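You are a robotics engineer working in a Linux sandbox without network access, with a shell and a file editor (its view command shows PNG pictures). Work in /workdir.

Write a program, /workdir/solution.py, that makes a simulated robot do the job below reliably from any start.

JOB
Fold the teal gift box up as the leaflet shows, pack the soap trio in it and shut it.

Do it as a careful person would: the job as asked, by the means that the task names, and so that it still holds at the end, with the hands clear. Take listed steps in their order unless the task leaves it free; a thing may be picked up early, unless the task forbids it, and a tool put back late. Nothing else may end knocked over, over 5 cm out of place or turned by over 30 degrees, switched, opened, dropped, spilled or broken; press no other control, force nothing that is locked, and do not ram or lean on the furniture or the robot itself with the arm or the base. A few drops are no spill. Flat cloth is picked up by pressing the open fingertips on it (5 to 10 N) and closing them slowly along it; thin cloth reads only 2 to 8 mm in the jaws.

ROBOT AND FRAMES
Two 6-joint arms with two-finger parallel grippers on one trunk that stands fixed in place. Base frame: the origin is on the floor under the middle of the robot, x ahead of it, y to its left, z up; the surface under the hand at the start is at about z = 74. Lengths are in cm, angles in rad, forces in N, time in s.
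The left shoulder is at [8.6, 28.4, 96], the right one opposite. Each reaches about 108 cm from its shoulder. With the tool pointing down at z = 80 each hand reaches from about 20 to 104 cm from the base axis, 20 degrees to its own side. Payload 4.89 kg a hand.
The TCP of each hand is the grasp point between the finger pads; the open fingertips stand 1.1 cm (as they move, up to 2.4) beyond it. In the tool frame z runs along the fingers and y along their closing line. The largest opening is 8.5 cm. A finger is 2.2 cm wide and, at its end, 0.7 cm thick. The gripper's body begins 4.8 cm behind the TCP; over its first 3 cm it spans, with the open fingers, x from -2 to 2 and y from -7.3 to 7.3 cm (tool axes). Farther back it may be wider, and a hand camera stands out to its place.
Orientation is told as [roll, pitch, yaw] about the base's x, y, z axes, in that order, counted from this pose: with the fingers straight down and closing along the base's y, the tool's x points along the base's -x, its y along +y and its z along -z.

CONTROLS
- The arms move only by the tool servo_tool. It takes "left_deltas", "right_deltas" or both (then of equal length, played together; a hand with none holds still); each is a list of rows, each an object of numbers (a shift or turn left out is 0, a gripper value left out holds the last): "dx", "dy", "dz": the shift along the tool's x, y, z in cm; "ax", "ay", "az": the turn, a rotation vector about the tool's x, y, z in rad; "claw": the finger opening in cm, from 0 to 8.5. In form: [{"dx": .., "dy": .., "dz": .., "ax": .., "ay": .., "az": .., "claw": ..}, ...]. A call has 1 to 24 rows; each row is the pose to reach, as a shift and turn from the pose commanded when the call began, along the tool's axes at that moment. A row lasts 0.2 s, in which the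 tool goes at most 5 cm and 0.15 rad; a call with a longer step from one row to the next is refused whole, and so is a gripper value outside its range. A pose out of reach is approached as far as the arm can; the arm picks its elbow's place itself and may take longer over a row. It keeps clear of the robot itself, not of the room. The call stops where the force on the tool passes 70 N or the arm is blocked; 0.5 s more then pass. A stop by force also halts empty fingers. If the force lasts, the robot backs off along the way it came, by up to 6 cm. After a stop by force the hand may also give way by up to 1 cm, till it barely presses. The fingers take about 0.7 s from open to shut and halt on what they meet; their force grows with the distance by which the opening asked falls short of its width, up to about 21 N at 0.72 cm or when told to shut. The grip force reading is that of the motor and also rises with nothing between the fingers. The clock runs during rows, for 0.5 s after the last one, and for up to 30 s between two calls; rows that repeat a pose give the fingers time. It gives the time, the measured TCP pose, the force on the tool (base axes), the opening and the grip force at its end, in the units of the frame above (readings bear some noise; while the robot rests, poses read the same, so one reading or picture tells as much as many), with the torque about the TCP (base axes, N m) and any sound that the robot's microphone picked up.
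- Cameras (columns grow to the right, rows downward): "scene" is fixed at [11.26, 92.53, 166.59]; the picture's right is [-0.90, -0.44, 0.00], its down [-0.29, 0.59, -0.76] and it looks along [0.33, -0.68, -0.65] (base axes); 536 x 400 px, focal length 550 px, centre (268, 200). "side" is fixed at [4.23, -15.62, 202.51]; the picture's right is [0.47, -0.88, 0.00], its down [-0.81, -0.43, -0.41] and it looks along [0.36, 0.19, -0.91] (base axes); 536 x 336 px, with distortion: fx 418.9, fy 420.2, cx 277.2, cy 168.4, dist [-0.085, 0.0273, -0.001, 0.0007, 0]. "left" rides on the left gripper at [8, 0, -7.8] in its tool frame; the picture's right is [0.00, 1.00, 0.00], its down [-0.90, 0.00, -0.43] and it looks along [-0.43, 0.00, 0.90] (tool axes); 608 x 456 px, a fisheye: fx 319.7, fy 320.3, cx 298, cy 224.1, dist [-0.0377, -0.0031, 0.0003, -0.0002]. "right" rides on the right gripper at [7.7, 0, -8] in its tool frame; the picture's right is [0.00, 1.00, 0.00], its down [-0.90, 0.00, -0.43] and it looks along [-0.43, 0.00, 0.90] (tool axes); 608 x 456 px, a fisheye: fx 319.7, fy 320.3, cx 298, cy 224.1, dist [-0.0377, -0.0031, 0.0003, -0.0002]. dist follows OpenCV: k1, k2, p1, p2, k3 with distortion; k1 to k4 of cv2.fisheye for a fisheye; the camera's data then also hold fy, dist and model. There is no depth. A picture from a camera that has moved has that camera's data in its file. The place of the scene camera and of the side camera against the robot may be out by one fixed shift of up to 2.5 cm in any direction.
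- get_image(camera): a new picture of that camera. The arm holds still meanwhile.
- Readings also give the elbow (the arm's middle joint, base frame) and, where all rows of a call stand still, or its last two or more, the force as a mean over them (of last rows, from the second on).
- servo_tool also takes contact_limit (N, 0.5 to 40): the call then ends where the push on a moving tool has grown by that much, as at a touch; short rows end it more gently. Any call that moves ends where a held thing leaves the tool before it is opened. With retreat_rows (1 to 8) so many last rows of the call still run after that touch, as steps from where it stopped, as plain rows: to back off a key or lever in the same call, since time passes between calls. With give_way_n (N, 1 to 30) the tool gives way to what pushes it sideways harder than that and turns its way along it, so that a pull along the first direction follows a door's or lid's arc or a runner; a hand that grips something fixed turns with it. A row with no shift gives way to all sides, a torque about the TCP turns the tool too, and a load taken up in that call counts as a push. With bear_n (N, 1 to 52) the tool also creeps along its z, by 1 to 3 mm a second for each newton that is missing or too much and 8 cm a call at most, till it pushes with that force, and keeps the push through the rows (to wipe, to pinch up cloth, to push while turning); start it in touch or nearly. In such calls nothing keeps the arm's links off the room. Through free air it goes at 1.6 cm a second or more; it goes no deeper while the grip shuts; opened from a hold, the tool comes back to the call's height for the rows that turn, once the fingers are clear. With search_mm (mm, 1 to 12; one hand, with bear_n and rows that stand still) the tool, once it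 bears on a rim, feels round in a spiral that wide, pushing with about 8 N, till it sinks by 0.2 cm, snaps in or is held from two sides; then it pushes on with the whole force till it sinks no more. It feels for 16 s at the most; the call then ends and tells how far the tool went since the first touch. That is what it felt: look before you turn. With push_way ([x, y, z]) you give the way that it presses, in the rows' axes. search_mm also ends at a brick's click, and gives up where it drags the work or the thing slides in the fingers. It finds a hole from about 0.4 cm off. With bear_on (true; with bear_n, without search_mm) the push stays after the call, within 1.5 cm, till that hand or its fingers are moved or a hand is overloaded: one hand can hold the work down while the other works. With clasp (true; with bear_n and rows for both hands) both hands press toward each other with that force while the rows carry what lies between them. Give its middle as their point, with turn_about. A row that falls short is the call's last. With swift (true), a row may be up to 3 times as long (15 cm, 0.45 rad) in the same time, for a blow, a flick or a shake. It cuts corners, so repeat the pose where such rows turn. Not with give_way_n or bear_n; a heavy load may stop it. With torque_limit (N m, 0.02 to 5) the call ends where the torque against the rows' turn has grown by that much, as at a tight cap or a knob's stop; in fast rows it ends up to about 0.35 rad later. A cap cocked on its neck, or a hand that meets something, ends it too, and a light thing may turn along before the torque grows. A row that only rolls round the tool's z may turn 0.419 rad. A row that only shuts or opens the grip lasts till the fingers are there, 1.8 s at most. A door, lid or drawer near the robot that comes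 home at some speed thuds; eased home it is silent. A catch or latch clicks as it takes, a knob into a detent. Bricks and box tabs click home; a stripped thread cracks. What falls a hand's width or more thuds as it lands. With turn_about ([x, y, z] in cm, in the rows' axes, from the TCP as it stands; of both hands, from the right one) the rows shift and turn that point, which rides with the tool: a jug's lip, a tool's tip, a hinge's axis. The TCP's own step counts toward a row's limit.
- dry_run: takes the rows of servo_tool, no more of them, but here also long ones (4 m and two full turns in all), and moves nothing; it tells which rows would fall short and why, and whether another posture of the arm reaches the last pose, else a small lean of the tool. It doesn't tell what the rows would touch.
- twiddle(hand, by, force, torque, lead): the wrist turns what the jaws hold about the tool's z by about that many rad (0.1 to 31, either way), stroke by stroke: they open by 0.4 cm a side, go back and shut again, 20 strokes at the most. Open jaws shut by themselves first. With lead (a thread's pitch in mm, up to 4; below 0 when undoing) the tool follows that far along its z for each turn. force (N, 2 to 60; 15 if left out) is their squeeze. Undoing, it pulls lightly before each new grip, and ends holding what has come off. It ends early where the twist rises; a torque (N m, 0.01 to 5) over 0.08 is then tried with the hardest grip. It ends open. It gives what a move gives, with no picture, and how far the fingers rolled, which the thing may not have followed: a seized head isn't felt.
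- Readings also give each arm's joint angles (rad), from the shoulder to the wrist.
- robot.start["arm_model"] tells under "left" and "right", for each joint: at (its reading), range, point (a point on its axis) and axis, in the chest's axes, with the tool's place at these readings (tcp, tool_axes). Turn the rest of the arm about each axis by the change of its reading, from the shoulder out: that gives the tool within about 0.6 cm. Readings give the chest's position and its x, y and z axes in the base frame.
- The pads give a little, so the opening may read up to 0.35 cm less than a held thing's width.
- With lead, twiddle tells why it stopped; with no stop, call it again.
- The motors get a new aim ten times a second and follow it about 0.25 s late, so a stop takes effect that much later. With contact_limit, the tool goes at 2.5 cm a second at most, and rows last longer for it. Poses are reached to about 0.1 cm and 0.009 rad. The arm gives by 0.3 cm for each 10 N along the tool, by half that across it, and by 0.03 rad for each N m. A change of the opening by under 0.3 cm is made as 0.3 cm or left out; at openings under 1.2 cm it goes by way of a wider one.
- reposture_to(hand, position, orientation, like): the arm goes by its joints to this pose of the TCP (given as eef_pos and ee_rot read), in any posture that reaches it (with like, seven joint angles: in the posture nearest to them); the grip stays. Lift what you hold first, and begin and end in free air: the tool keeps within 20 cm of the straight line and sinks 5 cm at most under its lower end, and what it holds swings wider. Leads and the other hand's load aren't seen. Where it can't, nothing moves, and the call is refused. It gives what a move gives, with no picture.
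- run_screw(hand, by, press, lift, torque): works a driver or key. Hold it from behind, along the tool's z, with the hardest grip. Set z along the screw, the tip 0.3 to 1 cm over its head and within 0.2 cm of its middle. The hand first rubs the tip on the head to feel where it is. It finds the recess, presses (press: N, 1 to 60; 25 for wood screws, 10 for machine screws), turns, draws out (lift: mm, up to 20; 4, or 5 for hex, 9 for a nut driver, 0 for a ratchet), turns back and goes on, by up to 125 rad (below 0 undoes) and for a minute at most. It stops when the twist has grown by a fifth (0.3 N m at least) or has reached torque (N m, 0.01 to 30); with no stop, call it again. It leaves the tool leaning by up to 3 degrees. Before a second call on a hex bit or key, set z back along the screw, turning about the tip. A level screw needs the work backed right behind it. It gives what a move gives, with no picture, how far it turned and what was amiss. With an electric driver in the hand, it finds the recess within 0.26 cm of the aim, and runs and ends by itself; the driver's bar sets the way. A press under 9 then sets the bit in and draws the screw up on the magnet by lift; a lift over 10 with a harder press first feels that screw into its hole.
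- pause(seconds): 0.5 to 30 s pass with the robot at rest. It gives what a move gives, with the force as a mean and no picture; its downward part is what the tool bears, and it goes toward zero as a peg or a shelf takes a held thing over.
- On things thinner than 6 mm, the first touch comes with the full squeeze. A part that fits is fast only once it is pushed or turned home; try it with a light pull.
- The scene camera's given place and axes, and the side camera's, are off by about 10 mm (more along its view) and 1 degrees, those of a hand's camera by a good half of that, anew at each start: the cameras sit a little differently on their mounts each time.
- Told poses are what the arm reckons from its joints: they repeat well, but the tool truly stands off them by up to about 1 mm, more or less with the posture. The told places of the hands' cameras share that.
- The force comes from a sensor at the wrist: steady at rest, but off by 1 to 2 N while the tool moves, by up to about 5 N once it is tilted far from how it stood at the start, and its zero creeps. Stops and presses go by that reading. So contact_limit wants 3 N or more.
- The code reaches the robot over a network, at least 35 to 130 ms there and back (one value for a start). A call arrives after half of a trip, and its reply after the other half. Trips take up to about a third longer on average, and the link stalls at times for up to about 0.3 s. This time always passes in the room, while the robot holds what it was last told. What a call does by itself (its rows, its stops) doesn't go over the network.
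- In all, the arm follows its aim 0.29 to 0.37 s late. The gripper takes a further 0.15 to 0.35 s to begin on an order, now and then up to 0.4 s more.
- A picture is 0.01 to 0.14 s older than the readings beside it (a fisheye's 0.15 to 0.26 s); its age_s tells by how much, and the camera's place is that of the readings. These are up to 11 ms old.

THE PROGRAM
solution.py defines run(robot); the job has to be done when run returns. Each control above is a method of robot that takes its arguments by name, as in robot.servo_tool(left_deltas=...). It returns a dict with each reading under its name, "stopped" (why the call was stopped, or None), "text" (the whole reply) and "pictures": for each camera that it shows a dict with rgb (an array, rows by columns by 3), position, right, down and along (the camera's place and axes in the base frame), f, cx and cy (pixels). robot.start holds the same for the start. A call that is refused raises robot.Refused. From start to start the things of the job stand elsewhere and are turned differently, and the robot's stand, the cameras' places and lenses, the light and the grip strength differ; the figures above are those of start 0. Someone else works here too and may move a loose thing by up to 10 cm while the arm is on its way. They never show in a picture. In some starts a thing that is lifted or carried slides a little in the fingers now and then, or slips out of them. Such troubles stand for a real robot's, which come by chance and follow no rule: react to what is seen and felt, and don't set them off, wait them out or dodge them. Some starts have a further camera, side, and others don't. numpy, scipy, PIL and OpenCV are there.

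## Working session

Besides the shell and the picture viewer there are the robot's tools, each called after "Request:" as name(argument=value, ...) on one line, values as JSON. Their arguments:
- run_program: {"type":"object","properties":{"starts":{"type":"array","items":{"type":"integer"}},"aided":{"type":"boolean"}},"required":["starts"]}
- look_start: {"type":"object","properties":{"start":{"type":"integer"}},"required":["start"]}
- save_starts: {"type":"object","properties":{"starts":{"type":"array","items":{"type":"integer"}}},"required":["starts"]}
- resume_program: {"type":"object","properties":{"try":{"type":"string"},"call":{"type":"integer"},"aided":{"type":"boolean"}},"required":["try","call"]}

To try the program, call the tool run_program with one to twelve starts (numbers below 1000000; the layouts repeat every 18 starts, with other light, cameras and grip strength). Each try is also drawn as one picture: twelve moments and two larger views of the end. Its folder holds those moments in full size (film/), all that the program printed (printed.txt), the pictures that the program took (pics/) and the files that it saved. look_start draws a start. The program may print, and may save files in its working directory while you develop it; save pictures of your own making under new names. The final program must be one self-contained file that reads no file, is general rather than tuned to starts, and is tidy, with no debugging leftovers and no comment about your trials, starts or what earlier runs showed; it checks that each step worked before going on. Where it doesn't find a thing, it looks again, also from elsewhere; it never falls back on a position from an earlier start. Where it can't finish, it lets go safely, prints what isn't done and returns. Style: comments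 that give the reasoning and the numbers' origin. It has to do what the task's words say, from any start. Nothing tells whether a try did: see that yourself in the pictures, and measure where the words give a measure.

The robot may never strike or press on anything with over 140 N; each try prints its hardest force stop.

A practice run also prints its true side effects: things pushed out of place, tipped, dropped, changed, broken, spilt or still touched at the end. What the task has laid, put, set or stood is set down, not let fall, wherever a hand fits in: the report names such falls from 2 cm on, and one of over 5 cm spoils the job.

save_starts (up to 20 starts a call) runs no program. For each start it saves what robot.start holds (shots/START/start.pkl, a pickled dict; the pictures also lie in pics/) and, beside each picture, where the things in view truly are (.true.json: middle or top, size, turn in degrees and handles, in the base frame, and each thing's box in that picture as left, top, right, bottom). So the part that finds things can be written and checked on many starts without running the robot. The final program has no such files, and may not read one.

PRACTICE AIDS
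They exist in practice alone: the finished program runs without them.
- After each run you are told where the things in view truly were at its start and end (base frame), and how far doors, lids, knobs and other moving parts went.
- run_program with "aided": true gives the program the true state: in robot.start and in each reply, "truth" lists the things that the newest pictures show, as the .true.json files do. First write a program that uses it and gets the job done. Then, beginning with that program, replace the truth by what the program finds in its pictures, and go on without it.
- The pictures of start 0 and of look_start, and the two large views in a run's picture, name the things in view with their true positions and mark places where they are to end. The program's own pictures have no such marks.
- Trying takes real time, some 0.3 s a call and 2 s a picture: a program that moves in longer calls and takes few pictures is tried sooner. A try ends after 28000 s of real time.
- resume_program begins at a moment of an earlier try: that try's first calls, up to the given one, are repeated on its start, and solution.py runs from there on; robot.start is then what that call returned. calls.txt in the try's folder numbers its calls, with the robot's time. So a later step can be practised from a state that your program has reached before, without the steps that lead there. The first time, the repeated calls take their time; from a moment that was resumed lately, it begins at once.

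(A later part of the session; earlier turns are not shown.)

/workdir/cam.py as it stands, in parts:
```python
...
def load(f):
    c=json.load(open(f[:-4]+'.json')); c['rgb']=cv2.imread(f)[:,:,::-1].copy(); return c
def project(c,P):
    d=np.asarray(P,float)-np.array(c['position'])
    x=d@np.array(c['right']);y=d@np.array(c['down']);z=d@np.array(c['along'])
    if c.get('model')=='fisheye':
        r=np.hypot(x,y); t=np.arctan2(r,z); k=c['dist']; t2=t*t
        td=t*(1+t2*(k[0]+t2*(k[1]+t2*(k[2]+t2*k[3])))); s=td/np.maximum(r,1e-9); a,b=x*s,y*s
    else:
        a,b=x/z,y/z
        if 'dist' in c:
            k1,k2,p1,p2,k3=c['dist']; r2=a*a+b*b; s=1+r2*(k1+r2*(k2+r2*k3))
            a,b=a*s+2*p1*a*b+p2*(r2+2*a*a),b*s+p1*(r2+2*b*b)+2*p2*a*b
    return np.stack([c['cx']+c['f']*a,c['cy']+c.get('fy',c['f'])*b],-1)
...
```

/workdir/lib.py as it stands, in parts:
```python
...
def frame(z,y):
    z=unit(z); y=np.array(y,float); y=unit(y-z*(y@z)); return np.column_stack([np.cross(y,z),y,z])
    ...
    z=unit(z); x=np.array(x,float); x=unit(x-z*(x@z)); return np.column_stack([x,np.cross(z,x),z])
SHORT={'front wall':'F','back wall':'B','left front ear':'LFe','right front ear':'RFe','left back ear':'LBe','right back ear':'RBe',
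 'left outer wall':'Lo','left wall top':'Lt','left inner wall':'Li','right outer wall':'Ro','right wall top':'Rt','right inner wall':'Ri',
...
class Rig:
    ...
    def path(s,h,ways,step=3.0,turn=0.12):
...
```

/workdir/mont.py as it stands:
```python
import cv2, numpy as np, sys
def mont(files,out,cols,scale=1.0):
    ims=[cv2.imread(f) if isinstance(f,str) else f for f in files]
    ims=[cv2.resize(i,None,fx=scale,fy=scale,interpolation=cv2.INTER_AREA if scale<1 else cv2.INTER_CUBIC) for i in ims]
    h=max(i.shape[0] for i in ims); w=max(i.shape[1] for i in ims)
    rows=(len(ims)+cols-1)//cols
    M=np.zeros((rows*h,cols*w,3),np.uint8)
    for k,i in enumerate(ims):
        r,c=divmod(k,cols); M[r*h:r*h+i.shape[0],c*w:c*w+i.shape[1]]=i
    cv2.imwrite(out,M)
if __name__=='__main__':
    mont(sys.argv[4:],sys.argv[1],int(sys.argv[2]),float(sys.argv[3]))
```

View /workdir/v/a.png

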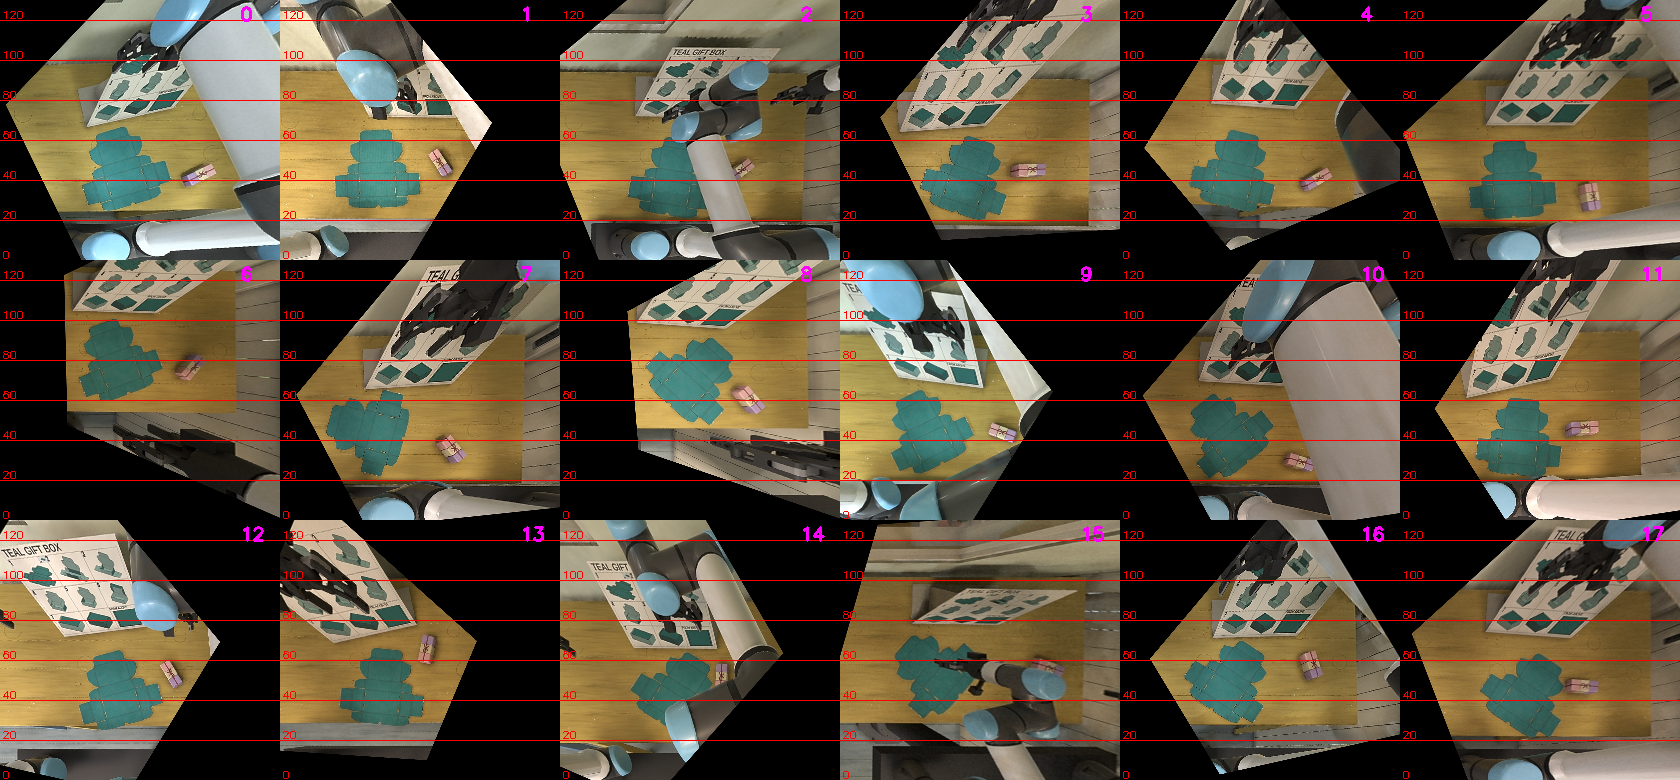

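```bash
mkdir -p /workdir/src && cd /workdir/src && cat > a_head.py <<'EOF'
"""Fold the teal mailer box as its leaflet shows, pack the soap trio and shut the lid.

The box is followed with the two hand cameras: a hinged model of the blank is fitted to the teal
edges in their pictures, which gives its place and the angle of every crease. Each step of the
leaflet starts from such a look, is judged by the next one and is repeated if it fell short.

Card springs back to a little over half of the angle it was bent to, so every crease is bent far
beyond square and held there for some seconds, while the other hand pins the box to the table.

Lengths are in cm, angles in degrees, forces in N. The box frame has its origin on the table under
the middle of the box's floor, u to the right, v toward the lid and z up.
"""
import math
import re

import cv2
import numpy as np
from scipy.optimize import least_squares, minimize
from scipy.spatial.transform import Rotation

HANDS = ('left', 'right')
SIDE = {'left': -1, 'right': 1}
OTHER = {'left': 'right', 'right': 'left'}
U, V, Z = np.eye(3)
TABLE = 74.0    # height of the table top, as the task gives it


class Setback(Exception):
    """A step went wrong in a way that a fresh look and another attempt may mend."""


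def vec(*values):
    return np.array(values, float)


def cos_sin(angle):
    return math.cos(math.radians(angle)), math.sin(math.radians(angle))


def turn(axis, angle):
    return cv2.Rodrigues(np.asarray(axis, float) * math.radians(angle))[0]


def wrap(angle, period=360):
    return (angle + period / 2) % period - period / 2


EOF
cat > b_model.py <<'EOF'
# ---------------------------------------------------------------------------------------------
# The things. All sizes are measured from rectified pictures of the flat blank and of the soap.

CARD = 0.28                 # thickness; the creases turn about the card's mid-plane
WALL = 5.3                  # height of a wall, from crease to edge
FRONT_V, BACK_V, LID_V, TUCK_V, END_V = -5.63, 5.65, 10.95, 21.92, 26.55
EAR_U, OUTER_U, TOP_U, INNER_U, END_U, WING_U = 8.99, 9.32, 14.62, 15.31, 20.42, 8.19
SOAP = vec(12.6, 5.4, 2.8)


def both_sides(half):
    return half + [(-u, v) for u, v in reversed(half)]


def panel_table():
    """name: (parent, a point of the crease, its axis, the outline in the flat blank)."""
    notch = [(1.05 * cos_sin(a)[0], FRONT_V - WALL + 1.05 * cos_sin(a)[1]) for a in (70, 35, 0)]
    panels = {
        'floor': (None, None, None, both_sides([(OUTER_U, FRONT_V), (OUTER_U, BACK_V)])),
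        'front': ('floor', (0, FRONT_V), -U,
                  both_sides(notch + [(EAR_U, FRONT_V - WALL), (EAR_U, FRONT_V)])),
        'back': ('floor', (0, BACK_V), U, both_sides([(EAR_U, BACK_V), (EAR_U, LID_V)])),
        'lid': ('back', (0, LID_V), U, both_sides([(WING_U, LID_V), (WING_U, TUCK_V)])),
        'tuck': ('lid', (0, TUCK_V), U,
                 both_sides([(7.8, TUCK_V), (7.8, 24.5), (7.2, 25.9), (5.8, END_V)])),
    }
    ear = [(EAR_U, 5.85), (13.55, 5.85), (13.97, 6.3), (13.97, 9.1), (11.6, 10.55), (EAR_U, 10.65)]
    wing = [(WING_U, 11.3), (9.3, 11.7), (10.6, 12.9), (12.75, 15.8), (12.75, 19.9), (WING_U, 21.4)]

    def strip(u0, u1, v0, v1):
        return [(u0, -v0), (u1, -v1), (u1, v1), (u0, v0)]

    for hand, s in SIDE.items():
        for name, parent, outline in (
                ('front ear', 'front', [(u, -v) for u, v in ear]),
                ('back ear', 'back', ear),
                ('wing', 'lid', wing),
                ('outer', 'floor', strip(OUTER_U, TOP_U, 5.8, 5.8)),
                ('top', f'{hand} outer', strip(TOP_U, INNER_U, 5.4, 5.4)),
                ('inner', f'{hand} top', strip(INNER_U, END_U, 5.4, 5.15))):
            outline = [(s * u, v) for u, v in outline]
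            panels[f'{hand} {name}'] = (parent, (outline[0][0], 0), -s * V, outline)
    return panels


PANELS = panel_table()
NAMES = list(PANELS)


class Blank:
    """Sample points of the flat blank, in its mid-plane, each with the number of its panel."""
    PER_CM, CORNER = 20, vec(-22, -12)      # scale and corner of the map of panel numbers

    def __init__(self):
        self.map = np.full((40 * self.PER_CM, 44 * self.PER_CM), 255, np.uint8)
        rim, outward, owner = [], [], []
        for k, name in enumerate(NAMES):
            outline = np.array(PANELS[name][3], float)
            cv2.fillPoly(self.map, [np.int32(np.round((outline - self.CORNER) * self.PER_CM))], k)
            sense = np.sign(cv2.contourArea(np.float32(outline), oriented=True))
            for a, b in zip(outline, np.roll(outline, -1, 0)):
                length = np.linalg.norm(b - a)
                count = round(length / 0.7)
                rim += [a + (b - a) * (i + 0.5) / count for i in range(count)]
                outward += [sense * vec(b[1] - a[1], a[0] - b[0], 0) / length] * count
                owner += [k] * count
        self.rim = np.column_stack([rim, np.full(len(rim), CARD / 2)])
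        self.outward, self.rim_panel = np.array(outward), np.array(owner)
        # A rim point with no card beside it lies on a cut edge, which is brown; the rest on creases.
        self.cut = self.panel_at(self.rim + 0.12 * self.outward) == 255
        grid = np.mgrid[-20:21:2, -10:27:2, :1].reshape(3, -1).T + CARD / 2 * Z
        self.inside = grid[self.panel_at(grid) < 255]
        self.inside_panel = self.panel_at(self.inside)

    def panel_at(self, points):
        cell = np.round((points[..., :2] - self.CORNER) * self.PER_CM).clip(0, 9999).astype(int)
        height, width = self.map.shape
        return self.map[cell[..., 1].clip(0, height - 1), cell[..., 0].clip(0, width - 1)]


BLANK = Blank()


def fold(state):
    """Rotations and shifts that take each panel from the flat blank to the base frame.

    A state holds the box's x, y and yaw (the direction of u) and each crease's angle."""
    R, t = [turn(Z, state['yaw'])], [vec(state['x'], state['y'], TABLE)]
    for name in NAMES[1:]:
        parent, point, axis, _ = PANELS[name]
        k, point, bend = NAMES.index(parent), vec(*point, CARD / 2), turn(axis, state[name])
        R.append(R[k] @ bend)
        t.append(t[k] + R[k] @ (point - bend @ point))
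    return np.array(R), np.array(t)


def placed(folded, panels, points):
    R, t = folded
    return np.einsum('nij,nj->ni', R[panels], points) + t[panels]


def first_hit(folded, eye, points):
    """Where the line of sight to each point first meets card: 1 is at the point, inf nowhere."""
    R, t = folded
    origin = np.einsum('kji,kj->ki', R, eye - t)[:, None]
    ray = (points - eye) @ R
    along = (CARD / 2 - origin[..., 2]) / (ray[..., 2] + 1e-9)
    on_card = BLANK.panel_at(origin + along[..., None] * ray) == np.arange(len(R))[:, None]
    return np.where(on_card & (along > 0), along, np.inf).min(0)


EOF
cat > c_see.py <<'EOF'
# ---------------------------------------------------------------------------------------------
# Seeing

def sample(image, pixels, outside=0):
    pixels = np.float32(pixels)
    flat = pixels.reshape(-1, 2)
    rows = np.resize(flat, (len(flat) // 1000 + 1, 1000, 2))    # remap takes no very long rows
    values = cv2.remap(image, rows, None, cv2.INTER_LINEAR, borderValue=outside)
    return values.ravel()[:len(flat)].reshape(pixels.shape[:-1])


class View:
    """A picture of a hand camera, sorted by colour. mount is that camera's error of place."""

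    def __init__(self, hand, picture, mount):
        self.hand, self.picture, self.mount = hand, picture, mount
        self.told_axes = np.column_stack([picture[k] for k in ('right', 'down', 'along')])
        r, g, b = cv2.split(cv2.GaussianBlur(np.float32(picture['rgb']), (0, 0), 0.7))
        warm = (r - b > 0.3 * r + 8) & (g > b + 0.3 * (r - b)) & (r > 0.9 * g)
        # Green beyond a mix of red and blue. The mix is chosen so that the wood comes out as zero,
        # like grey, black and brown; teal then lies far above zero and the soap's pink far below.
        mix = np.median((g - b)[warm] / (r - b)[warm]) if warm.mean() > 0.02 else 0.7
        self.green = g - mix * r - (1 - mix) * b
        share = self.green / (np.maximum(r, g) + 12)
        self.teal, self.pink = share > 0.15, share < -0.13
        self.wood = warm & (abs(share) < 0.1)
        self.vote = np.float32(self.teal) - self.wood

    @property
    def eye(self):
        return self.picture['position'] + self.told_axes @ self.mount[:3]

    def project(self, points):
        p = self.picture
        seen = (points - self.eye) @ self.told_axes @ turn(self.mount[3:], 1)
        radius = np.hypot(seen[..., 0], seen[..., 1]) + 1e-9
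        angle = np.arctan2(radius, seen[..., 2]).clip(0, 1.5)
        scale = angle * np.polyval([*reversed(p['dist']), 1], angle ** 2) / radius
        return seen[..., :2] * scale[..., None] * (p['f'], p['fy']) + (p['cx'], p['cy'])


class Edges:
    """The rim points of the model at which a view should show teal ending."""

    def __init__(self, view, state, panels=None):
        folded, eye = fold(state), view.eye
        keep = np.isin(BLANK.rim_panel, [NAMES.index(n) for n in panels or NAMES])
        panel, rim, cut = BLANK.rim_panel[keep], BLANK.rim[keep], BLANK.cut[keep]
        normal = folded[0][panel, :, 2]
        outward = np.einsum('nij,nj->ni', folded[0][panel], BLANK.outward[keep])
        sight = eye - placed(folded, panel, rim)
        distance = np.linalg.norm(sight, axis=1)
        facing = (sight * normal).sum(1) / distance
        rim = rim + np.sign(facing)[:, None] * CARD / 2 * Z     # on the face that the camera sees
        points = placed(folded, panel, rim)
        pixels = view.project(points)
        tangent = view.project(points + 0.1 * np.cross(normal, outward)) - pixels
        across = tangent[:, ::-1] * (1, -1) / (np.linalg.norm(tangent, axis=1)[:, None] + 1e-9)
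        across *= np.sign((across * (view.project(points + 0.1 * outward) - pixels)).sum(1))[:, None]
        # Teal ends against the background, or at a brown cut edge that is turned to the camera.
        in_sight = first_hit(folded, eye, points - 0.2 * outward) > 1 - 0.1 / distance
        skyline = np.isinf(first_hit(folded, eye, points + 0.5 * outward))
        brown = cut & ((sight * outward).sum(1) > 0.35 * distance)
        height, width = view.green.shape
        framed = (pixels > 6).all(1) & (pixels < (width - 6, height - 6)).all(1)
        use = in_sight & (skyline | brown) & framed & (abs(facing) > 0.12)
        self.view, self.panel, self.rim = view, panel[use], rim[use]
        self.pixels, self.across = pixels[use], across[use]

    def find(self, reach):
        """Looks for the end of teal within reach pixels; gives how clear it is at each point."""
        steps = np.arange(-reach - 2, reach + 2.25, 0.5)
        line = self.pixels[:, None] + steps[:, None] * self.across[:, None]
        green = sample(self.view.green, line, np.nan)
        teal = sample(np.float32(self.view.teal), line)
        inner, outer = green[:, :-8], np.minimum(green[:, 8:], green[:, 6:-2])
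        ends = (teal[:, :-8] > 0.5) & (outer < 0.55 * inner)
        slope = np.nan_to_num(green[:, 3:-5] - green[:, 5:-3])
        steps = steps[4:-4]
        best = np.argmax(slope * ends / (1 + (steps / reach) ** 2), axis=1)
        rows = np.arange(len(best))
        near = (abs(steps - steps[best, None]) <= 1) * slope.clip(1e-6) ** 2
        self.offset = (near * steps).sum(1) / near.sum(1)
        self.found = ends[rows, best] & (slope[rows, best] > 0)
        return self.found

    def misfit(self, folded):
        shift = self.view.project(placed(folded, self.panel, self.rim)) - self.pixels
        return ((shift * self.across).sum(1) - self.offset)[self.found]


POSE = ('x', 'y', 'yaw')


def refine(views, state, free=(), reaches=(8, 4, 2, 2), panels=None, mounts=()):
    """Fits the pose, the free creases and the given camera mounts to the edges in the views."""
    keys, state = POSE + tuple(free), dict(state)
    start = np.concatenate([[state[k] for k in keys], np.zeros(6 * len(mounts))])
    values = np.concatenate([start[:len(keys)], *mounts])
    # What each number may be off by; the task gives about 0.6 cm and 0.6 degrees for the mounts.
    spread = np.array([3, 3, 6] + [5] * len(free) + [0.6] * 6 * len(mounts))

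    def adopt(values):
        state.update(zip(keys, values))
        for mount, part in zip(mounts, values[len(keys):].reshape(-1, 6)):
            mount[:] = part

    def misfit(values):
        adopt(values)
        folded = fold(state)
        return np.concatenate([e.misfit(folded) for e in edges] + [(values - start) / spread / 2])

    for reach in reaches:
        edges = [Edges(view, state, panels) for view in views]
        for e in edges:
            e.find(reach)
        values = least_squares(misfit, values, loss='cauchy', f_scale=reach / 4, x_scale=spread,
                               max_nfev=8).x
        adopt(values)
    return state


def agreement(views, state, panels=None):
    """The share of the model's edges that the pictures bear out within two pixels."""
    found = np.concatenate([Edges(view, state, panels).find(2) for view in views])
    return found.sum() / (len(found) + 5)


def search(views, state, span, swing):
    """The pose within span cm and swing degrees that lays the most of the model on teal."""
    shape = placed(fold({**state, 'x': 0, 'y': 0, 'yaw': 0}), BLANK.inside_panel, BLANK.inside)
    best = vec(*[state[k] for k in POSE])
    for span, swing, step in ((span, swing, 2.0), (2, 8, 0.5)):
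        offsets = np.arange(-span, span + 0.1, step)
        places = np.array([(best[0] + dx, best[1] + dy, 0) for dx in offsets for dy in offsets])
        # Only places are tried that have no bare wood under the middle of the floor.
        middle = sum(sample(v.vote, v.project(places + TABLE * Z)) for v in views)
        places = places[middle >= min(0.5, middle.max())]
        trials = []
        for yaw in best[2] + np.arange(-swing, swing + 0.1, 4 * step):
            points = places[:, None] + shape @ turn(Z, yaw).T
            votes = sum(sample(v.vote, v.project(points)).sum(1) for v in views)
            top = votes >= votes.max() - 0.5
            trials.append((votes.max(), *places[top, :2].mean(0), yaw))
        trials = np.array(trials)
        best = trials[trials[:, 0] >= trials[:, 0].max() - 0.5][0, 1:]
    return {**state, **dict(zip(POSE, best))}


EOF
cd /workdir && cat > vt.py <<'EOF'
# offline vision test helpers
import json, glob, os, time, numpy as np, cv2
exec(''.join(open(f'/workdir/src/{f}.py').read() for f in ('a_head','b_model','c_see')))
from cam import load, ortho
from mont import mont
np.set_printoptions(suppress=True,precision=2,linewidth=200)
def V_(f,mounts):
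    c=load(f); h='left' if 'left' in os.path.basename(f) else 'right'
    for k in ('position','right','down','along'): c[k]=np.array(c[k])
    return View(h,c,mounts[h])
FLAT={**dict.fromkeys(NAMES[1:],0.),'x':55.,'y':10.,'yaw':-90.}
def draw(v,state,scale=2,panels=None):
    im=cv2.resize(np.ascontiguousarray(v.picture['rgb'][:,:,::-1]),None,fx=scale,fy=scale,interpolation=cv2.INTER_CUBIC)
    e=Edges(v,state,panels); f=e.find(2)
    for p,k in zip(e.pixels,f): cv2.circle(im,tuple(np.int32(np.round(((p+.5)*scale-.5)*16)).tolist()),20,(0,255,0) if k else (0,0,255),-1,cv2.LINE_AA,4)
    return im
EOF
cat > t.py <<'EOF'
from vt import *
for s in (6,7,11,17):
    d=f'runs/056_start{s}'; mounts={h:np.zeros(6) for h in HANDS}
    T=[json.loads(l) for l in open(d+'/truth.jsonl')]
    fs=sorted(glob.glob(d+'/pics/*_left.png')+glob.glob(d+'/pics/*_right.png'))
    vs=[V_(f,mounts) for f in fs[2:4]]
    t=time.time(); st=search(vs,FLAT,50,180); t1=time.time()-t
    st2=refine(vs,st,reaches=(16,8,4,2,2),mounts=list(mounts.values()))
    b=T[0]['T']['teal gift box']
    print(s,b['centre'],b['yaw'],vec(*[st[k] for k in POSE]),vec(*[st2[k] for k in POSE]),round(agreement(vs,st2),2),round(t1,1),round(time.time()-t,1),mounts)
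    if s==7: continue
    vs=[V_(f,mounts) for f in fs[-6:]]
    st=search(vs,{**FLAT,'x':st2['x'],'y':0},16,30)
    st2=refine(vs,st,reaches=(16,8,4,2,2),mounts=list(mounts.values()))
    b=T[-1]['T']['teal gift box']
    print('  ',b['centre'],b['yaw'],vec(*[st[k] for k in POSE]),vec(*[st2[k] for k in POSE]),round(agreement(vs,st2),2),mounts)
    if s==11: mont([draw(v,st2) for v in vs[1::2]+vs[:1]],'v/a.png',2,.75)
EOF
python3 t.py
```

```text
6 [77.3, 11.4, 74.1] -69.0 [ 77.5  11.  -68. ] [ 77.    11.42 -69.36] 0.4 0.2 0.5 {'left': array([ 3.19,  0.53, -4.66,  2.81, -1.14, -0.23]), 'right': array([-0.13, -0.37,  0.06, -0.42,  0.58,  0.02])}
   [73.5, -0.2, 74.2] -83.0 [ 73.   0. -84.] [ 73.41  -0.13 -82.96] 0.84 {'left': array([-0.22, -0.24,  0.87,  0.04, -0.41, -0.18]), 'right': array([-0.21,  0.18, -0.43, -0.01,  0.31, -0.05])}
7 [42.8, 21.1, 74.1] -15.0 [ 43.5  21.5 -16. ] [ 42.91  21.51 -14.95] 0.92 0.6 0.8 {'left': array([-0.16,  0.25, -0.02,  0.77,  0.03, -0.2 ]), 'right': array([ 0.16, -0.5 ,  1.17,  0.14,  0.23,  0.19])}
11 [31.5, 12.4, 74.1] -97.0 [ 31.5  12.  -96. ] [ 31.63  12.52 -96.6 ] 0.99 0.6 0.7 {'left': array([ 0.03, -0.06,  0.94, -0.02,  0.19,  0.05]), 'right': array([-0.05, -0.25,  0.4 ,  0.06,  0.66,  0.12])}
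   [30.1, 0.2, 74.1] -90.0 [ 30.13   0.5  -90.  ] [ 30.18   0.19 -90.27] 0.86 {'left': array([-0.  ,  0.19,  1.03,  0.33, -0.03,  0.28]), 'right': array([-0.25, -0.75,  0.55, -0.14,  0.72,  0.42])}
17 [37.8, 12.1, 74.1] -124.0 [  37.   13. -124.] [  37.63   12.53 -123.37] 0.97 0.6 1.0 {'left': array([-0.14, -0.07, -0.29, -0.79, -0.13,  0.33]), 'right': array([ 0.16,  0.34, -1.53,  0.27,  0.29, -0.07])}
   [37.4, 1.3, 74.2] -104.0 [  37.63    1.5  -104.  ] [  37.54    1.19 -103.76] 0.82 {'left': array([-0.69,  0.39, -0.13, -0.42, -0.16,  0.44]), 'right': array([-0.32,  0.27, -1.45, -0.09,  0.24, -0.  ])}
```

View /workdir/v/a.png

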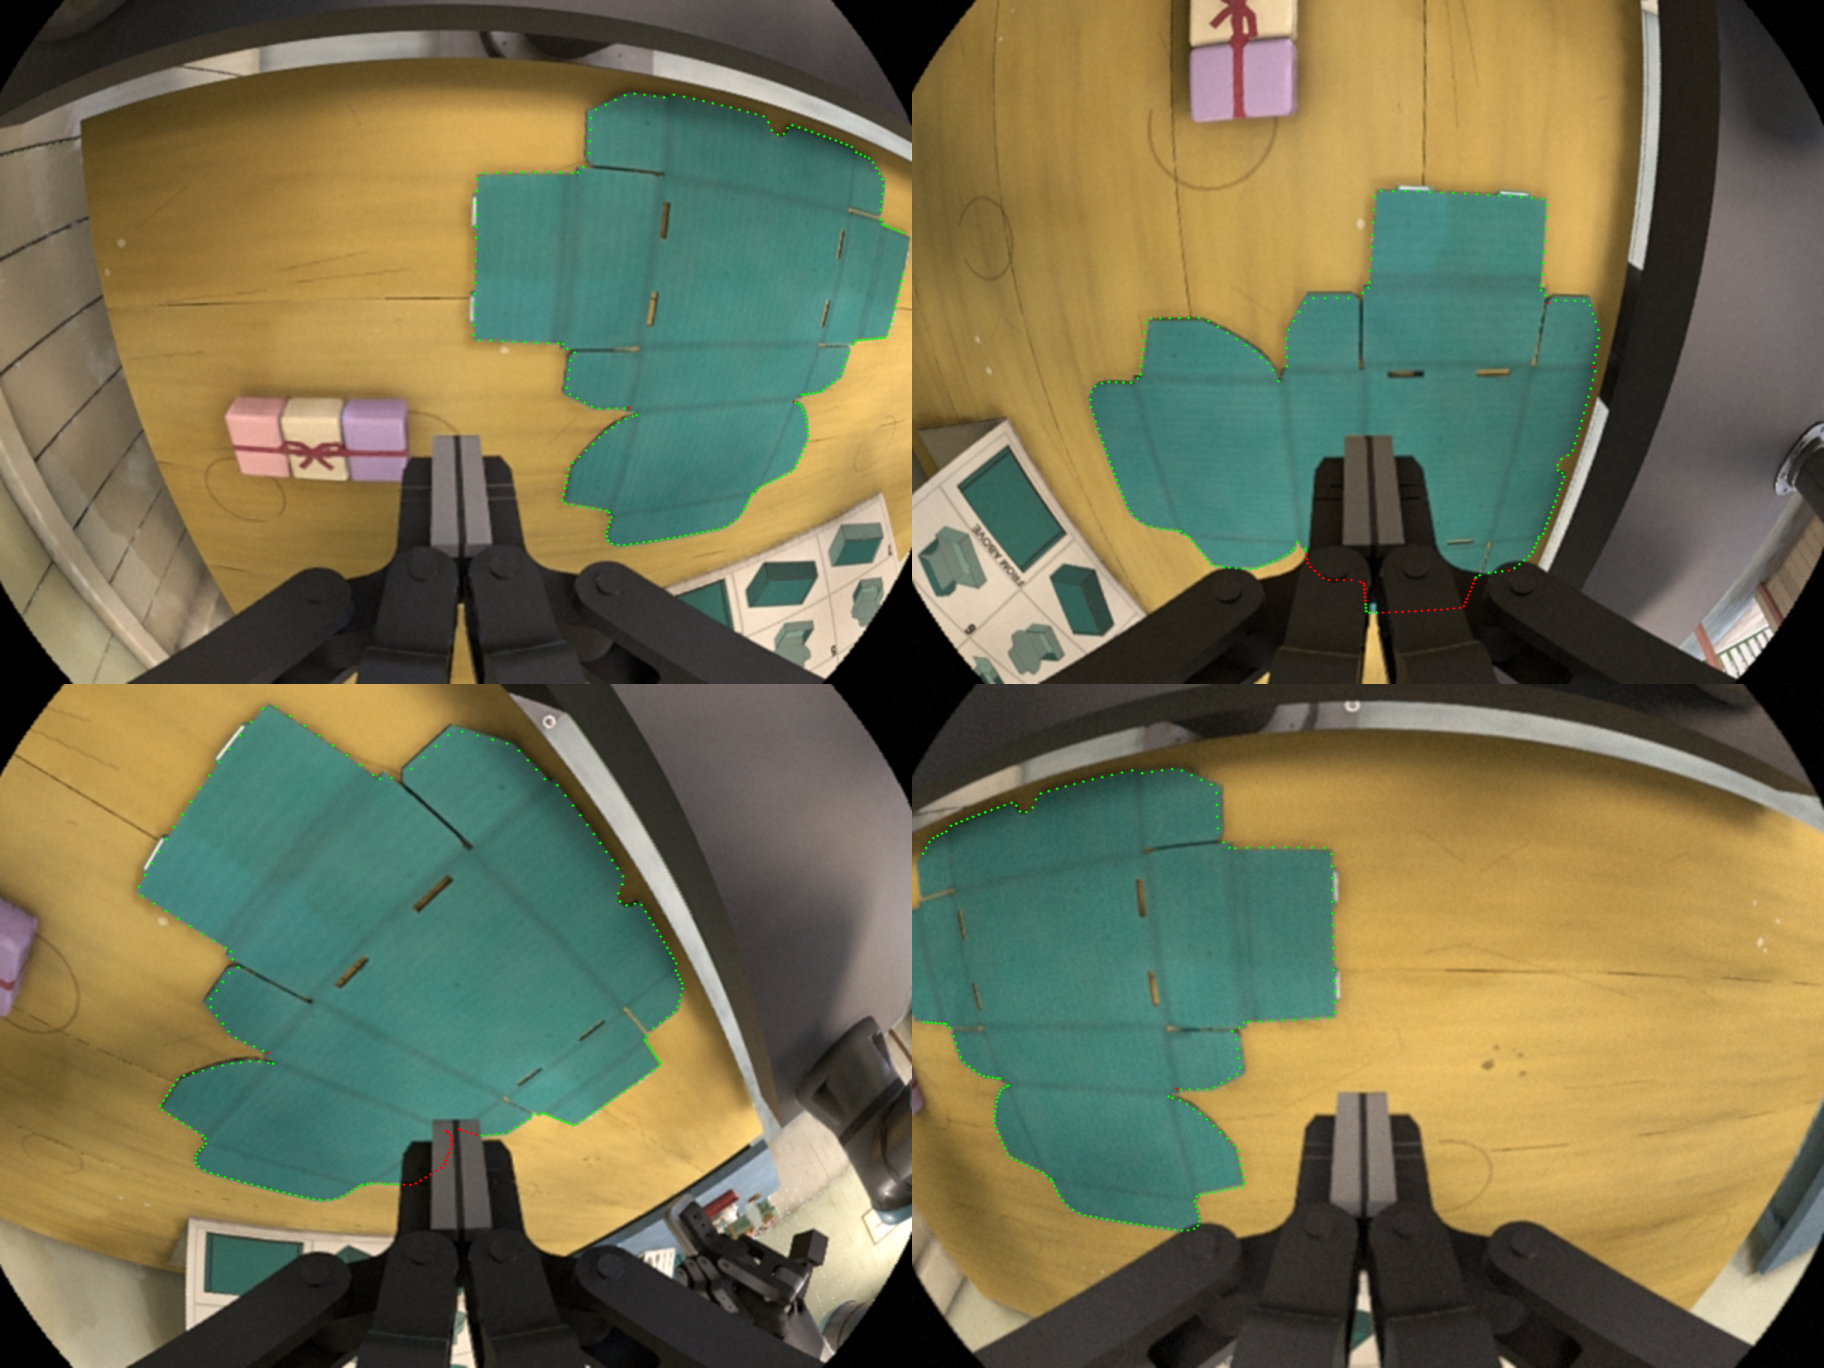

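```bash
cd /workdir && python3 - <<'EOF'
import re
s=open('src/c_see.py').read()
s=s.replace("""        self.vote = np.float32(self.teal) - self.wood
""","""        self.vote = np.float32(self.teal) - self.wood
        # Nothing can be told beyond the fisheye's circle, nor behind the hand's own shut fingers,
        # which are whatever is neither card nor wood in a wedge at the foot of the picture.
        row, column = np.indices(g.shape)
        row, column = row - picture['cy'], abs(column - picture['cx'])
        wedge = (row > 25) & ((column < 85) | (row > 70 + 0.5 * column))
        fingers = cv2.morphologyEx(np.uint8(wedge & ~self.teal & ~self.wood), cv2.MORPH_OPEN,
                                   np.ones((9, 9)))
        self.clear = np.float32((cv2.dilate(fingers, np.ones((9, 9))) == 0)
                                & (np.hypot(row, column) < 315))
""")
s=s.replace("""        height, width = view.green.shape
        framed = (pixels > 6).all(1) & (pixels < (width - 6, height - 6)).all(1)
        use = in_sight & (skyline | brown) & framed & (abs(facing) > 0.12)
""","""        clear = sample(view.clear, pixels + 4 * across) * sample(view.clear, pixels - 4 * across)
        use = in_sight & (skyline | brown) & (clear > 0.9) & (abs(facing) > 0.12)
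""")
open('src/c_see.py','w').write(s)
EOF
cat > t.py <<'EOF'
from vt import *
acc={}
for s in (6,11,17):
    d=f'runs/056_start{s}'; mounts={h:np.zeros(6) for h in HANDS}
    T=[json.loads(l) for l in open(d+'/truth.jsonl')]
    fs=sorted(glob.glob(d+'/pics/*_left.png')+glob.glob(d+'/pics/*_right.png'))
    vs=[V_(f,mounts) for f in fs[-6:]]
    b=T[-1]['T']['teal gift box']
    st=search(vs,{**FLAT,'x':b['centre'][0],'y':0},16,30)
    st=refine(vs,st,reaches=(16,8,4,2,2),mounts=list(mounts.values()))
    print('  ',b['centre'],b['yaw'],vec(*[st[k] for k in POSE]),round(agreement(vs,st),2),mounts)
    F=fold(st)
    for v in vs:
        e=Edges(v,st); e.find(3)
        for k,r,px,a,o,f in zip(e.panel,e.rim,e.pixels,e.across,e.offset,e.found):
            if not f: continue
            i=np.argmin(np.linalg.norm(BLANK.rim[:,:2]-r[:2],axis=1)+9*(BLANK.rim_panel!=k))
            sc=(v.project(placed(F,[k],[r+.1*BLANK.outward[i]]))[0]-px)@a/.1
            if sc>4: acc.setdefault((NAMES[k].replace('left ','').replace('right ',''),abs(round(r[0],2)),round(r[1],2)),[]).append(o/sc)
last=None
for (n,u,v),o in acc.items() and sorted(acc.items(),key=lambda x:(x[0][0],x[0][2],x[0][1])):
    if n!=last: print('\n'+n,end=': '); last=n
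    print(f'({u},{v}) {np.median(o):+.2f}',end='; ')
EOF
python3 t.py
```

```text
   [73.5, -0.2, 74.2] -83.0 [ 73.41  -0.13 -82.96] 0.99 {'left': array([-0.22, -0.25,  0.88,  0.03, -0.41, -0.16]), 'right': array([-0.21,  0.18, -0.43,  0.01,  0.29, -0.04])}
   [30.1, 0.2, 74.1] -90.0 [ 30.18   0.19 -90.26] 0.99 {'left': array([-0.01,  0.18,  1.04,  0.32, -0.03,  0.29]), 'right': array([-0.25, -0.74,  0.55, -0.13,  0.72,  0.42])}
   [37.4, 1.3, 74.2] -104.0 [  37.54    1.19 -103.77] 0.98 {'left': array([-0.69,  0.39, -0.13, -0.41, -0.17,  0.44]), 'right': array([-0.32,  0.3 , -1.45, -0.03,  0.24,  0.01])}

back: (8.99,10.62) +0.01; 
back ear: (13.76,6.07) -0.00; (13.97,6.65) +0.20; (13.97,7.35) +0.21; (13.97,8.05) +0.21; (13.97,8.75) +0.20; (13.67,9.28) +0.13; (13.08,9.64) +0.12; (12.49,10.01) +0.10; (11.9,10.37) +0.06; (11.27,10.56) +0.01; (10.62,10.59) +0.02; (9.97,10.61) +0.06; (9.32,10.64) +0.06; 
front: (1.41,-10.93) -0.01; (2.13,-10.93) -0.00; (2.85,-10.93) -0.01; (3.58,-10.93) -0.00; (4.3,-10.93) -0.00; (5.02,-10.93) +0.00; (5.74,-10.93) +0.00; (6.46,-10.93) -0.01; (7.19,-10.93) -0.00; (7.91,-10.93) -0.01; (8.63,-10.93) -0.01; (0.96,-10.63) -0.06; (8.99,-10.6) +0.15; (0.61,-10.14) -0.05; (0.0,-9.94) -0.06; 
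front ear: (9.32,-10.64) +0.06; (9.97,-10.61) +0.01; (10.62,-10.59) +0.01; (11.27,-10.56) -0.00; (11.9,-10.37) +0.05; (12.49,-10.01) +0.07; (13.08,-9.64) +0.10; (13.67,-9.28) +0.11; (13.97,-8.75) +0.19; (13.97,-8.05) +0.18; (13.97,-7.35) +0.19; (13.97,-6.65) +0.19; (13.76,-6.07) +0.01; 
inner: (15.68,-5.38) -0.05; (16.4,-5.35) -0.06; (17.14,-5.31) -0.06; (17.87,-5.28) -0.06; (18.6,-5.24) -0.07; (19.33,-5.2) -0.07; (20.06,-5.17) -0.09; (20.42,-4.81) -0.01; (20.42,-4.12) +0.01; (20.42,-3.43) +0.05; (20.42,-2.75) +0.06; (20.42,-2.06) +0.08; (20.42,-1.37) -0.01; (20.42,-0.69) -0.02; (20.42,0.0) -0.00; (20.42,0.69) -0.00; (20.42,1.37) -0.00; (20.42,2.06) +0.07; (20.42,2.75) +0.06; (20.42,3.43) +0.06; (20.42,4.12) +0.01; (20.42,4.81) -0.01; (20.06,5.17) -0.06; (19.33,5.2) -0.05; (18.6,5.24) -0.04; (17.87,5.28) -0.04; (17.14,5.31) -0.05; (16.4,5.35) -0.04; (15.68,5.38) -0.05; 
lid: (8.19,11.29) +0.08; (8.19,21.58) +0.06; (7.83,21.92) +0.01; 
outer: (14.29,-5.8) -0.05; (14.62,-5.46) +0.08; (14.62,5.46) +0.08; (14.29,5.8) -0.01; 
top: (14.96,-5.4) -0.05; (14.96,5.4) -0.02; 
tuck: (7.8,22.24) -0.07; (7.8,22.89) -0.07; (7.8,23.53) -0.07; (7.8,24.18) -0.08; (7.65,24.85) -0.01; (7.35,25.55) -0.00; (6.85,26.06) +0.02; (6.15,26.39) +0.03; (0.0,26.55) +0.01; (0.68,26.55) +0.01; (1.36,26.55) +0.01; (2.05,26.55) +0.03; (2.73,26.55) +0.02; (3.41,26.55) +0.02; (4.09,26.55) +0.07; (4.78,26.55) +0.02; (5.46,26.55) +0.02; 
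wing: (8.47,11.4) +0.00; (9.02,11.6) +0.07; (9.52,11.9) +0.09; (9.95,12.3) +0.13; (10.38,12.7) +0.10; (10.82,13.19) +0.11; (11.24,13.77) +0.09; (11.68,14.35) +0.04; (12.1,14.93) -0.02; (12.54,15.51) -0.12; (12.75,16.14) -0.13; (12.75,16.82) -0.14; (12.75,17.51) -0.14; (12.75,18.19) -0.14; (12.75,18.88) -0.15; (12.75,19.56) -0.15; (12.42,20.01) -0.17; (11.77,20.22) -0.13; (11.12,20.44) -0.13; (10.47,20.65) -0.12; (9.82,20.86) -0.12; (9.17,21.08) -0.10; (8.52,21.29) -0.10; 
```

```bash
cd /workdir && python3 - <<'EOF'
s=open('src/b_model.py').read()
s=s.replace("[(7.8, TUCK_V), (7.8, 24.5), (7.2, 25.9), (5.8, END_V)]","[(7.73, TUCK_V), (7.73, 24.6), (7.2, 25.9), (5.85, END_V)]")
s=s.replace("[(EAR_U, 5.85), (13.55, 5.85), (13.97, 6.3), (13.97, 9.1), (11.6, 10.55), (EAR_U, 10.65)]","[(EAR_U, 5.85), (13.6, 5.85), (14.17, 6.4), (14.17, 9.12), (11.6, 10.57), (EAR_U, 10.7)]")
s=s.replace("[(WING_U, 11.3), (9.3, 11.7), (10.6, 12.9), (12.75, 15.8), (12.75, 19.9), (WING_U, 21.4)]","[(WING_U, 11.3), (9.35, 11.63), (10.7, 12.8), (12.6, 15.7), (12.6, 19.8), (WING_U, 21.3)]")
s=s.replace("strip(TOP_U, INNER_U, 5.4, 5.4)","strip(TOP_U, INNER_U, 5.35, 5.35)").replace("strip(INNER_U, END_U, 5.4, 5.15)","strip(INNER_U, END_U, 5.35, 5.1)").replace("strip(OUTER_U, TOP_U, 5.8, 5.8)","strip(OUTER_U, TOP_U, 5.77, 5.77)")
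open('src/b_model.py','w').write(s)
EOF
cat >> src/c_see.py <<'EOF'
def soap_corners(x, y, yaw, z=TABLE):
    corners = np.array([(a, b, c) for a in (-0.5, 0.5) for b in (-0.5, 0.5) for c in (0, 1)])
    return (corners * SOAP) @ turn(Z, yaw).T + (x, y, z)


def find_soap(view, z=TABLE):
    """The soap trio, lying at height z, as (x, y, yaw, overlap with its outline), or None."""
    # The ribbon joins the pink and the lilac bar to one patch; its hull is the trio's outline.
    pink = cv2.morphologyEx(np.uint8(view.pink), cv2.MORPH_CLOSE, np.ones((5, 5)))
    patches = cv2.findContours(pink, cv2.RETR_EXTERNAL, cv2.CHAIN_APPROX_NONE)[0]
    grid = np.mgrid[-60:61, -70:71, :1].reshape(3, -1).T + vec(*view.eye[:2], z + SOAP[2] / 2)
    grid_pixels = np.float32(view.project(grid))
    best = None
    for patch in sorted(patches, key=cv2.contourArea)[-3:]:
        hull = np.float32(cv2.convexHull(patch))
        mask = cv2.fillConvexPoly(np.zeros(pink.shape, np.float32), np.int32(hull), 1)
        covered = grid[sample(mask, grid_pixels) > 0.5, :2]
        if not 30 < len(covered) < 250:     # square cm; the trio's top has 68
            continue
        axis = np.linalg.eigh(np.cov(covered.T))[1][:, 1]
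        guess = vec(*covered.mean(0), math.degrees(math.atan2(axis[1], axis[0])))

        def mismatch(pose):
            corners = soap_corners(*pose, z)
            corners += 0.06 * (corners.mean(0) - corners)       # the bars' edges are rounded
            points = np.linspace(corners[:4], corners[4:], 5).reshape(-1, 3)
            outline = cv2.convexHull(np.float32(view.project(points)))
            common = cv2.intersectConvexConvex(outline, hull)[0]
            return -common / (cv2.contourArea(outline) + cv2.contourArea(hull) - common)

        simplex = guess + np.vstack([np.zeros(3), np.diag([0.7, 0.7, 5])])
        fit = minimize(mismatch, guess, method='Nelder-Mead',
                       options={'initial_simplex': simplex, 'xatol': 0.02, 'fatol': 1e-3})
        if -fit.fun > (best[3] if best else 0.55):
            best = (*fit.x, -fit.fun)
    return best


def table_span(views, state, soap, y):
    """From where to where in x the table is bare across the lid's width about y.

    It begins at the table's front edge and ends at the leaflet's foot."""
    xs = np.arange(5, 130, 0.5)
    grid = np.stack(np.broadcast_arrays(xs, y + np.arange(-10, 11, 2.0)[:, None], TABLE), -1)
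    bare = sum(sample(np.float32(v.wood), v.project(grid)) for v in views) > 0.5
    folded = fold(state)
    for view in views:      # what the box covers or hides counts as table
        hidden = np.isfinite(first_hit(folded, view.eye, grid.reshape(-1, 3) + 0.1 * Z))
        bare |= hidden.reshape(bare.shape) & (view is views[0])
    if soap:
        bare |= np.hypot(grid[..., 0] - soap[0], grid[..., 1] - soap[1]) < 8
    # Gaps under 2.5 cm are grain, slots and shadows.
    bare = cv2.morphologyEx(np.uint8(bare), cv2.MORPH_CLOSE, np.ones((1, 5))) > 0
    middle = np.searchsorted(xs, state['x'] + 4)
    near = [xs[:middle][~row[:middle]].max(initial=xs[0]) for row in bare]
    far = [xs[middle:][~row[middle:]].min(initial=xs[-1]) for row in bare]
    return np.median(near), np.percentile(far, 20)


EOF
cat > t.py <<'EOF'
from vt import *
for s in (6,7,11,17):
    d=f'runs/056_start{s}'; mounts={h:np.zeros(6) for h in HANDS}
    T=[json.loads(l) for l in open(d+'/truth.jsonl')]
    fs=sorted(glob.glob(d+'/pics/*_left.png')+glob.glob(d+'/pics/*_right.png'))
    vs=[V_(f,mounts) for f in (fs[4:6] if s==6 else fs[2:4])]
    st=refine(vs,search(vs,FLAT,50,180),reaches=(16,8,4,2,2),mounts=list(mounts.values()))
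    t=T[1 if s==6 else 0]['T']; b=t['soap trio']; so=[find_soap(v) for v in vs]
    lf=t.get('leaflet'); 
    print(s,b['centre'],b['yaw'],[np.array(x) for x in so if x],table_span(vs,st,so[1],0),lf and lf['centre'][0]-9.65+lf['centre'][1]*math.tan(math.radians(lf['yaw']+90)),lf and lf['yaw'])
    if s==7: continue
    vs=[V_(f,mounts) for f in fs[-6:]]
    st=refine(vs,search(vs,{**FLAT,'x':st['x'],'y':0},16,30),reaches=(16,8,4,2,2),mounts=list(mounts.values()))
    b=T[-1]['T']['soap trio']; so=[find_soap(v) for v in vs]
    print('  ',vec(*[st[k] for k in POSE]),b['centre'],b['yaw'],[np.array(x) for x in so if x],table_span(vs[:2],st,so[1],0))
for s in range(18):
    mounts={h:np.zeros(6) for h in HANDS}; T={}
    for f in glob.glob(f'shots/{s}/pics/*.true.json'):
        d=json.load(open(f)); d=d['things'] if isinstance(d,dict) else d
        for t in d: T[t['name']]=t
    vs=[V_(f'shots/{s}/pics/000_{h}.png',mounts) for h in HANDS]; b=T['soap trio']
    print(s,b['centre'],b['yaw'],[np.array(x) for x in map(find_soap,vs) if x])
EOF
python3 t.py
```

```text
6 [81.0, -21.4, 75.4] -41.0 [array([ 80.85, -21.19, 135.4 ,   0.88])] (np.float64(57.5), np.float64(108.0)) None None
   [ 73.41  -0.13 -82.98] [85.3, -31.0, 75.4] -90.0 [array([ 85.28, -31.1 ,  89.53,   0.94]), array([ 86.21, -30.83, 105.75,   0.77])] (np.float64(57.5), np.float64(107.0))
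7 [34.3, -10.8, 75.4] -141.0 [array([  34.54,  -10.47, -141.81,    0.93]), array([  34.29,  -10.48, -140.03,    0.93])] (np.float64(18.0), np.float64(66.5)) None None
11 [41.8, -17.0, 75.4] 92.0 [array([ 42.16, -16.92,  93.41,   0.95]), array([ 42.06, -17.03,  92.77,   0.94])] (np.float64(18.0), np.float64(66.0)) None None
   [ 30.18   0.17 -90.26] [42.1, -30.9, 75.4] 90.0 [array([ 42.37, -30.85,  89.71,   0.94]), array([ 42.42, -31.53,  92.73,   0.87])] (np.float64(18.0), np.float64(65.5))
17 [46.7, -15.9, 75.4] -94.0 [array([ 46.6 , -15.46,  87.31,   0.92]), array([ 46.69, -15.54,  85.52,   0.94])] (np.float64(22.5), np.float64(72.0)) None None
   [  37.54    1.19 -103.75] [49.8, -31.0, 75.4] -91.0 [array([ 50.11, -31.12,  90.3 ,   0.94]), array([ 50.03, -31.44,  90.95,   0.83])] (np.float64(23.0), np.float64(70.0))
0 [38.7, -21.2, 75.4] 115.0 []
1 [49.3, -8.7, 75.4] -147.0 [array([  48.05,   -9.03, -145.91,    0.94])]
2 [42.2, -14.7, 75.4] 129.0 []
3 [44.5, -20.2, 75.4] -88.0 []
4 [40.7, -26.1, 75.4] 121.0 [array([ 39.65, -27.49, 121.42,   0.92])]
5 [31.6, -17.4, 75.4] -171.0 []
6 [81.0, -21.4, 75.4] -41.0 [array([ 80.46, -21.5 , 142.35,   0.91])]
7 [34.3, -10.8, 75.4] -141.0 [array([  34.73,   -9.6 , -138.21,    0.78])]
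8 [62.0, -16.8, 75.4] -141.0 [array([  61.21,  -17.24, -142.08,    0.83]), array([  61.8 ,  -16.59, -140.57,    0.92])]
9 [41.3, -13.3, 75.4] -110.0 [array([ 42.3 , -12.55,  69.12,   0.84])]
10 [28.7, -15.0, 75.4] -106.0 [array([ 28.19, -13.87,  70.67,   0.62])]
11 [41.8, -17.0, 75.4] 92.0 [array([ 41.45, -18.22,  88.7 ,   0.56])]
12 [53.6, -15.5, 75.4] -149.0 [array([  52.47,  -14.1 , -148.51,    0.86]), array([  53.24,  -15.81, -148.71,    0.94])]
13 [63.5, -7.1, 75.4] -12.0 [array([ 63.01,  -7.08, 168.06,   0.96])]
14 [54.9, -9.7, 75.4] -3.0 [array([ 53.93, -10.98, 176.18,   0.86]), array([55.01, -9.49, -3.68,  0.94])]
15 [56.2, -27.8, 75.4] -109.0 [array([ 55.89, -27.65,  71.22,   0.94])]
16 [56.5, -22.8, 75.4] -163.0 [array([  56.41,  -23.16, -163.62,    0.95])]
17 [46.7, -15.9, 75.4] -94.0 [array([ 47.26, -15.97,  85.63,   0.92])]
```

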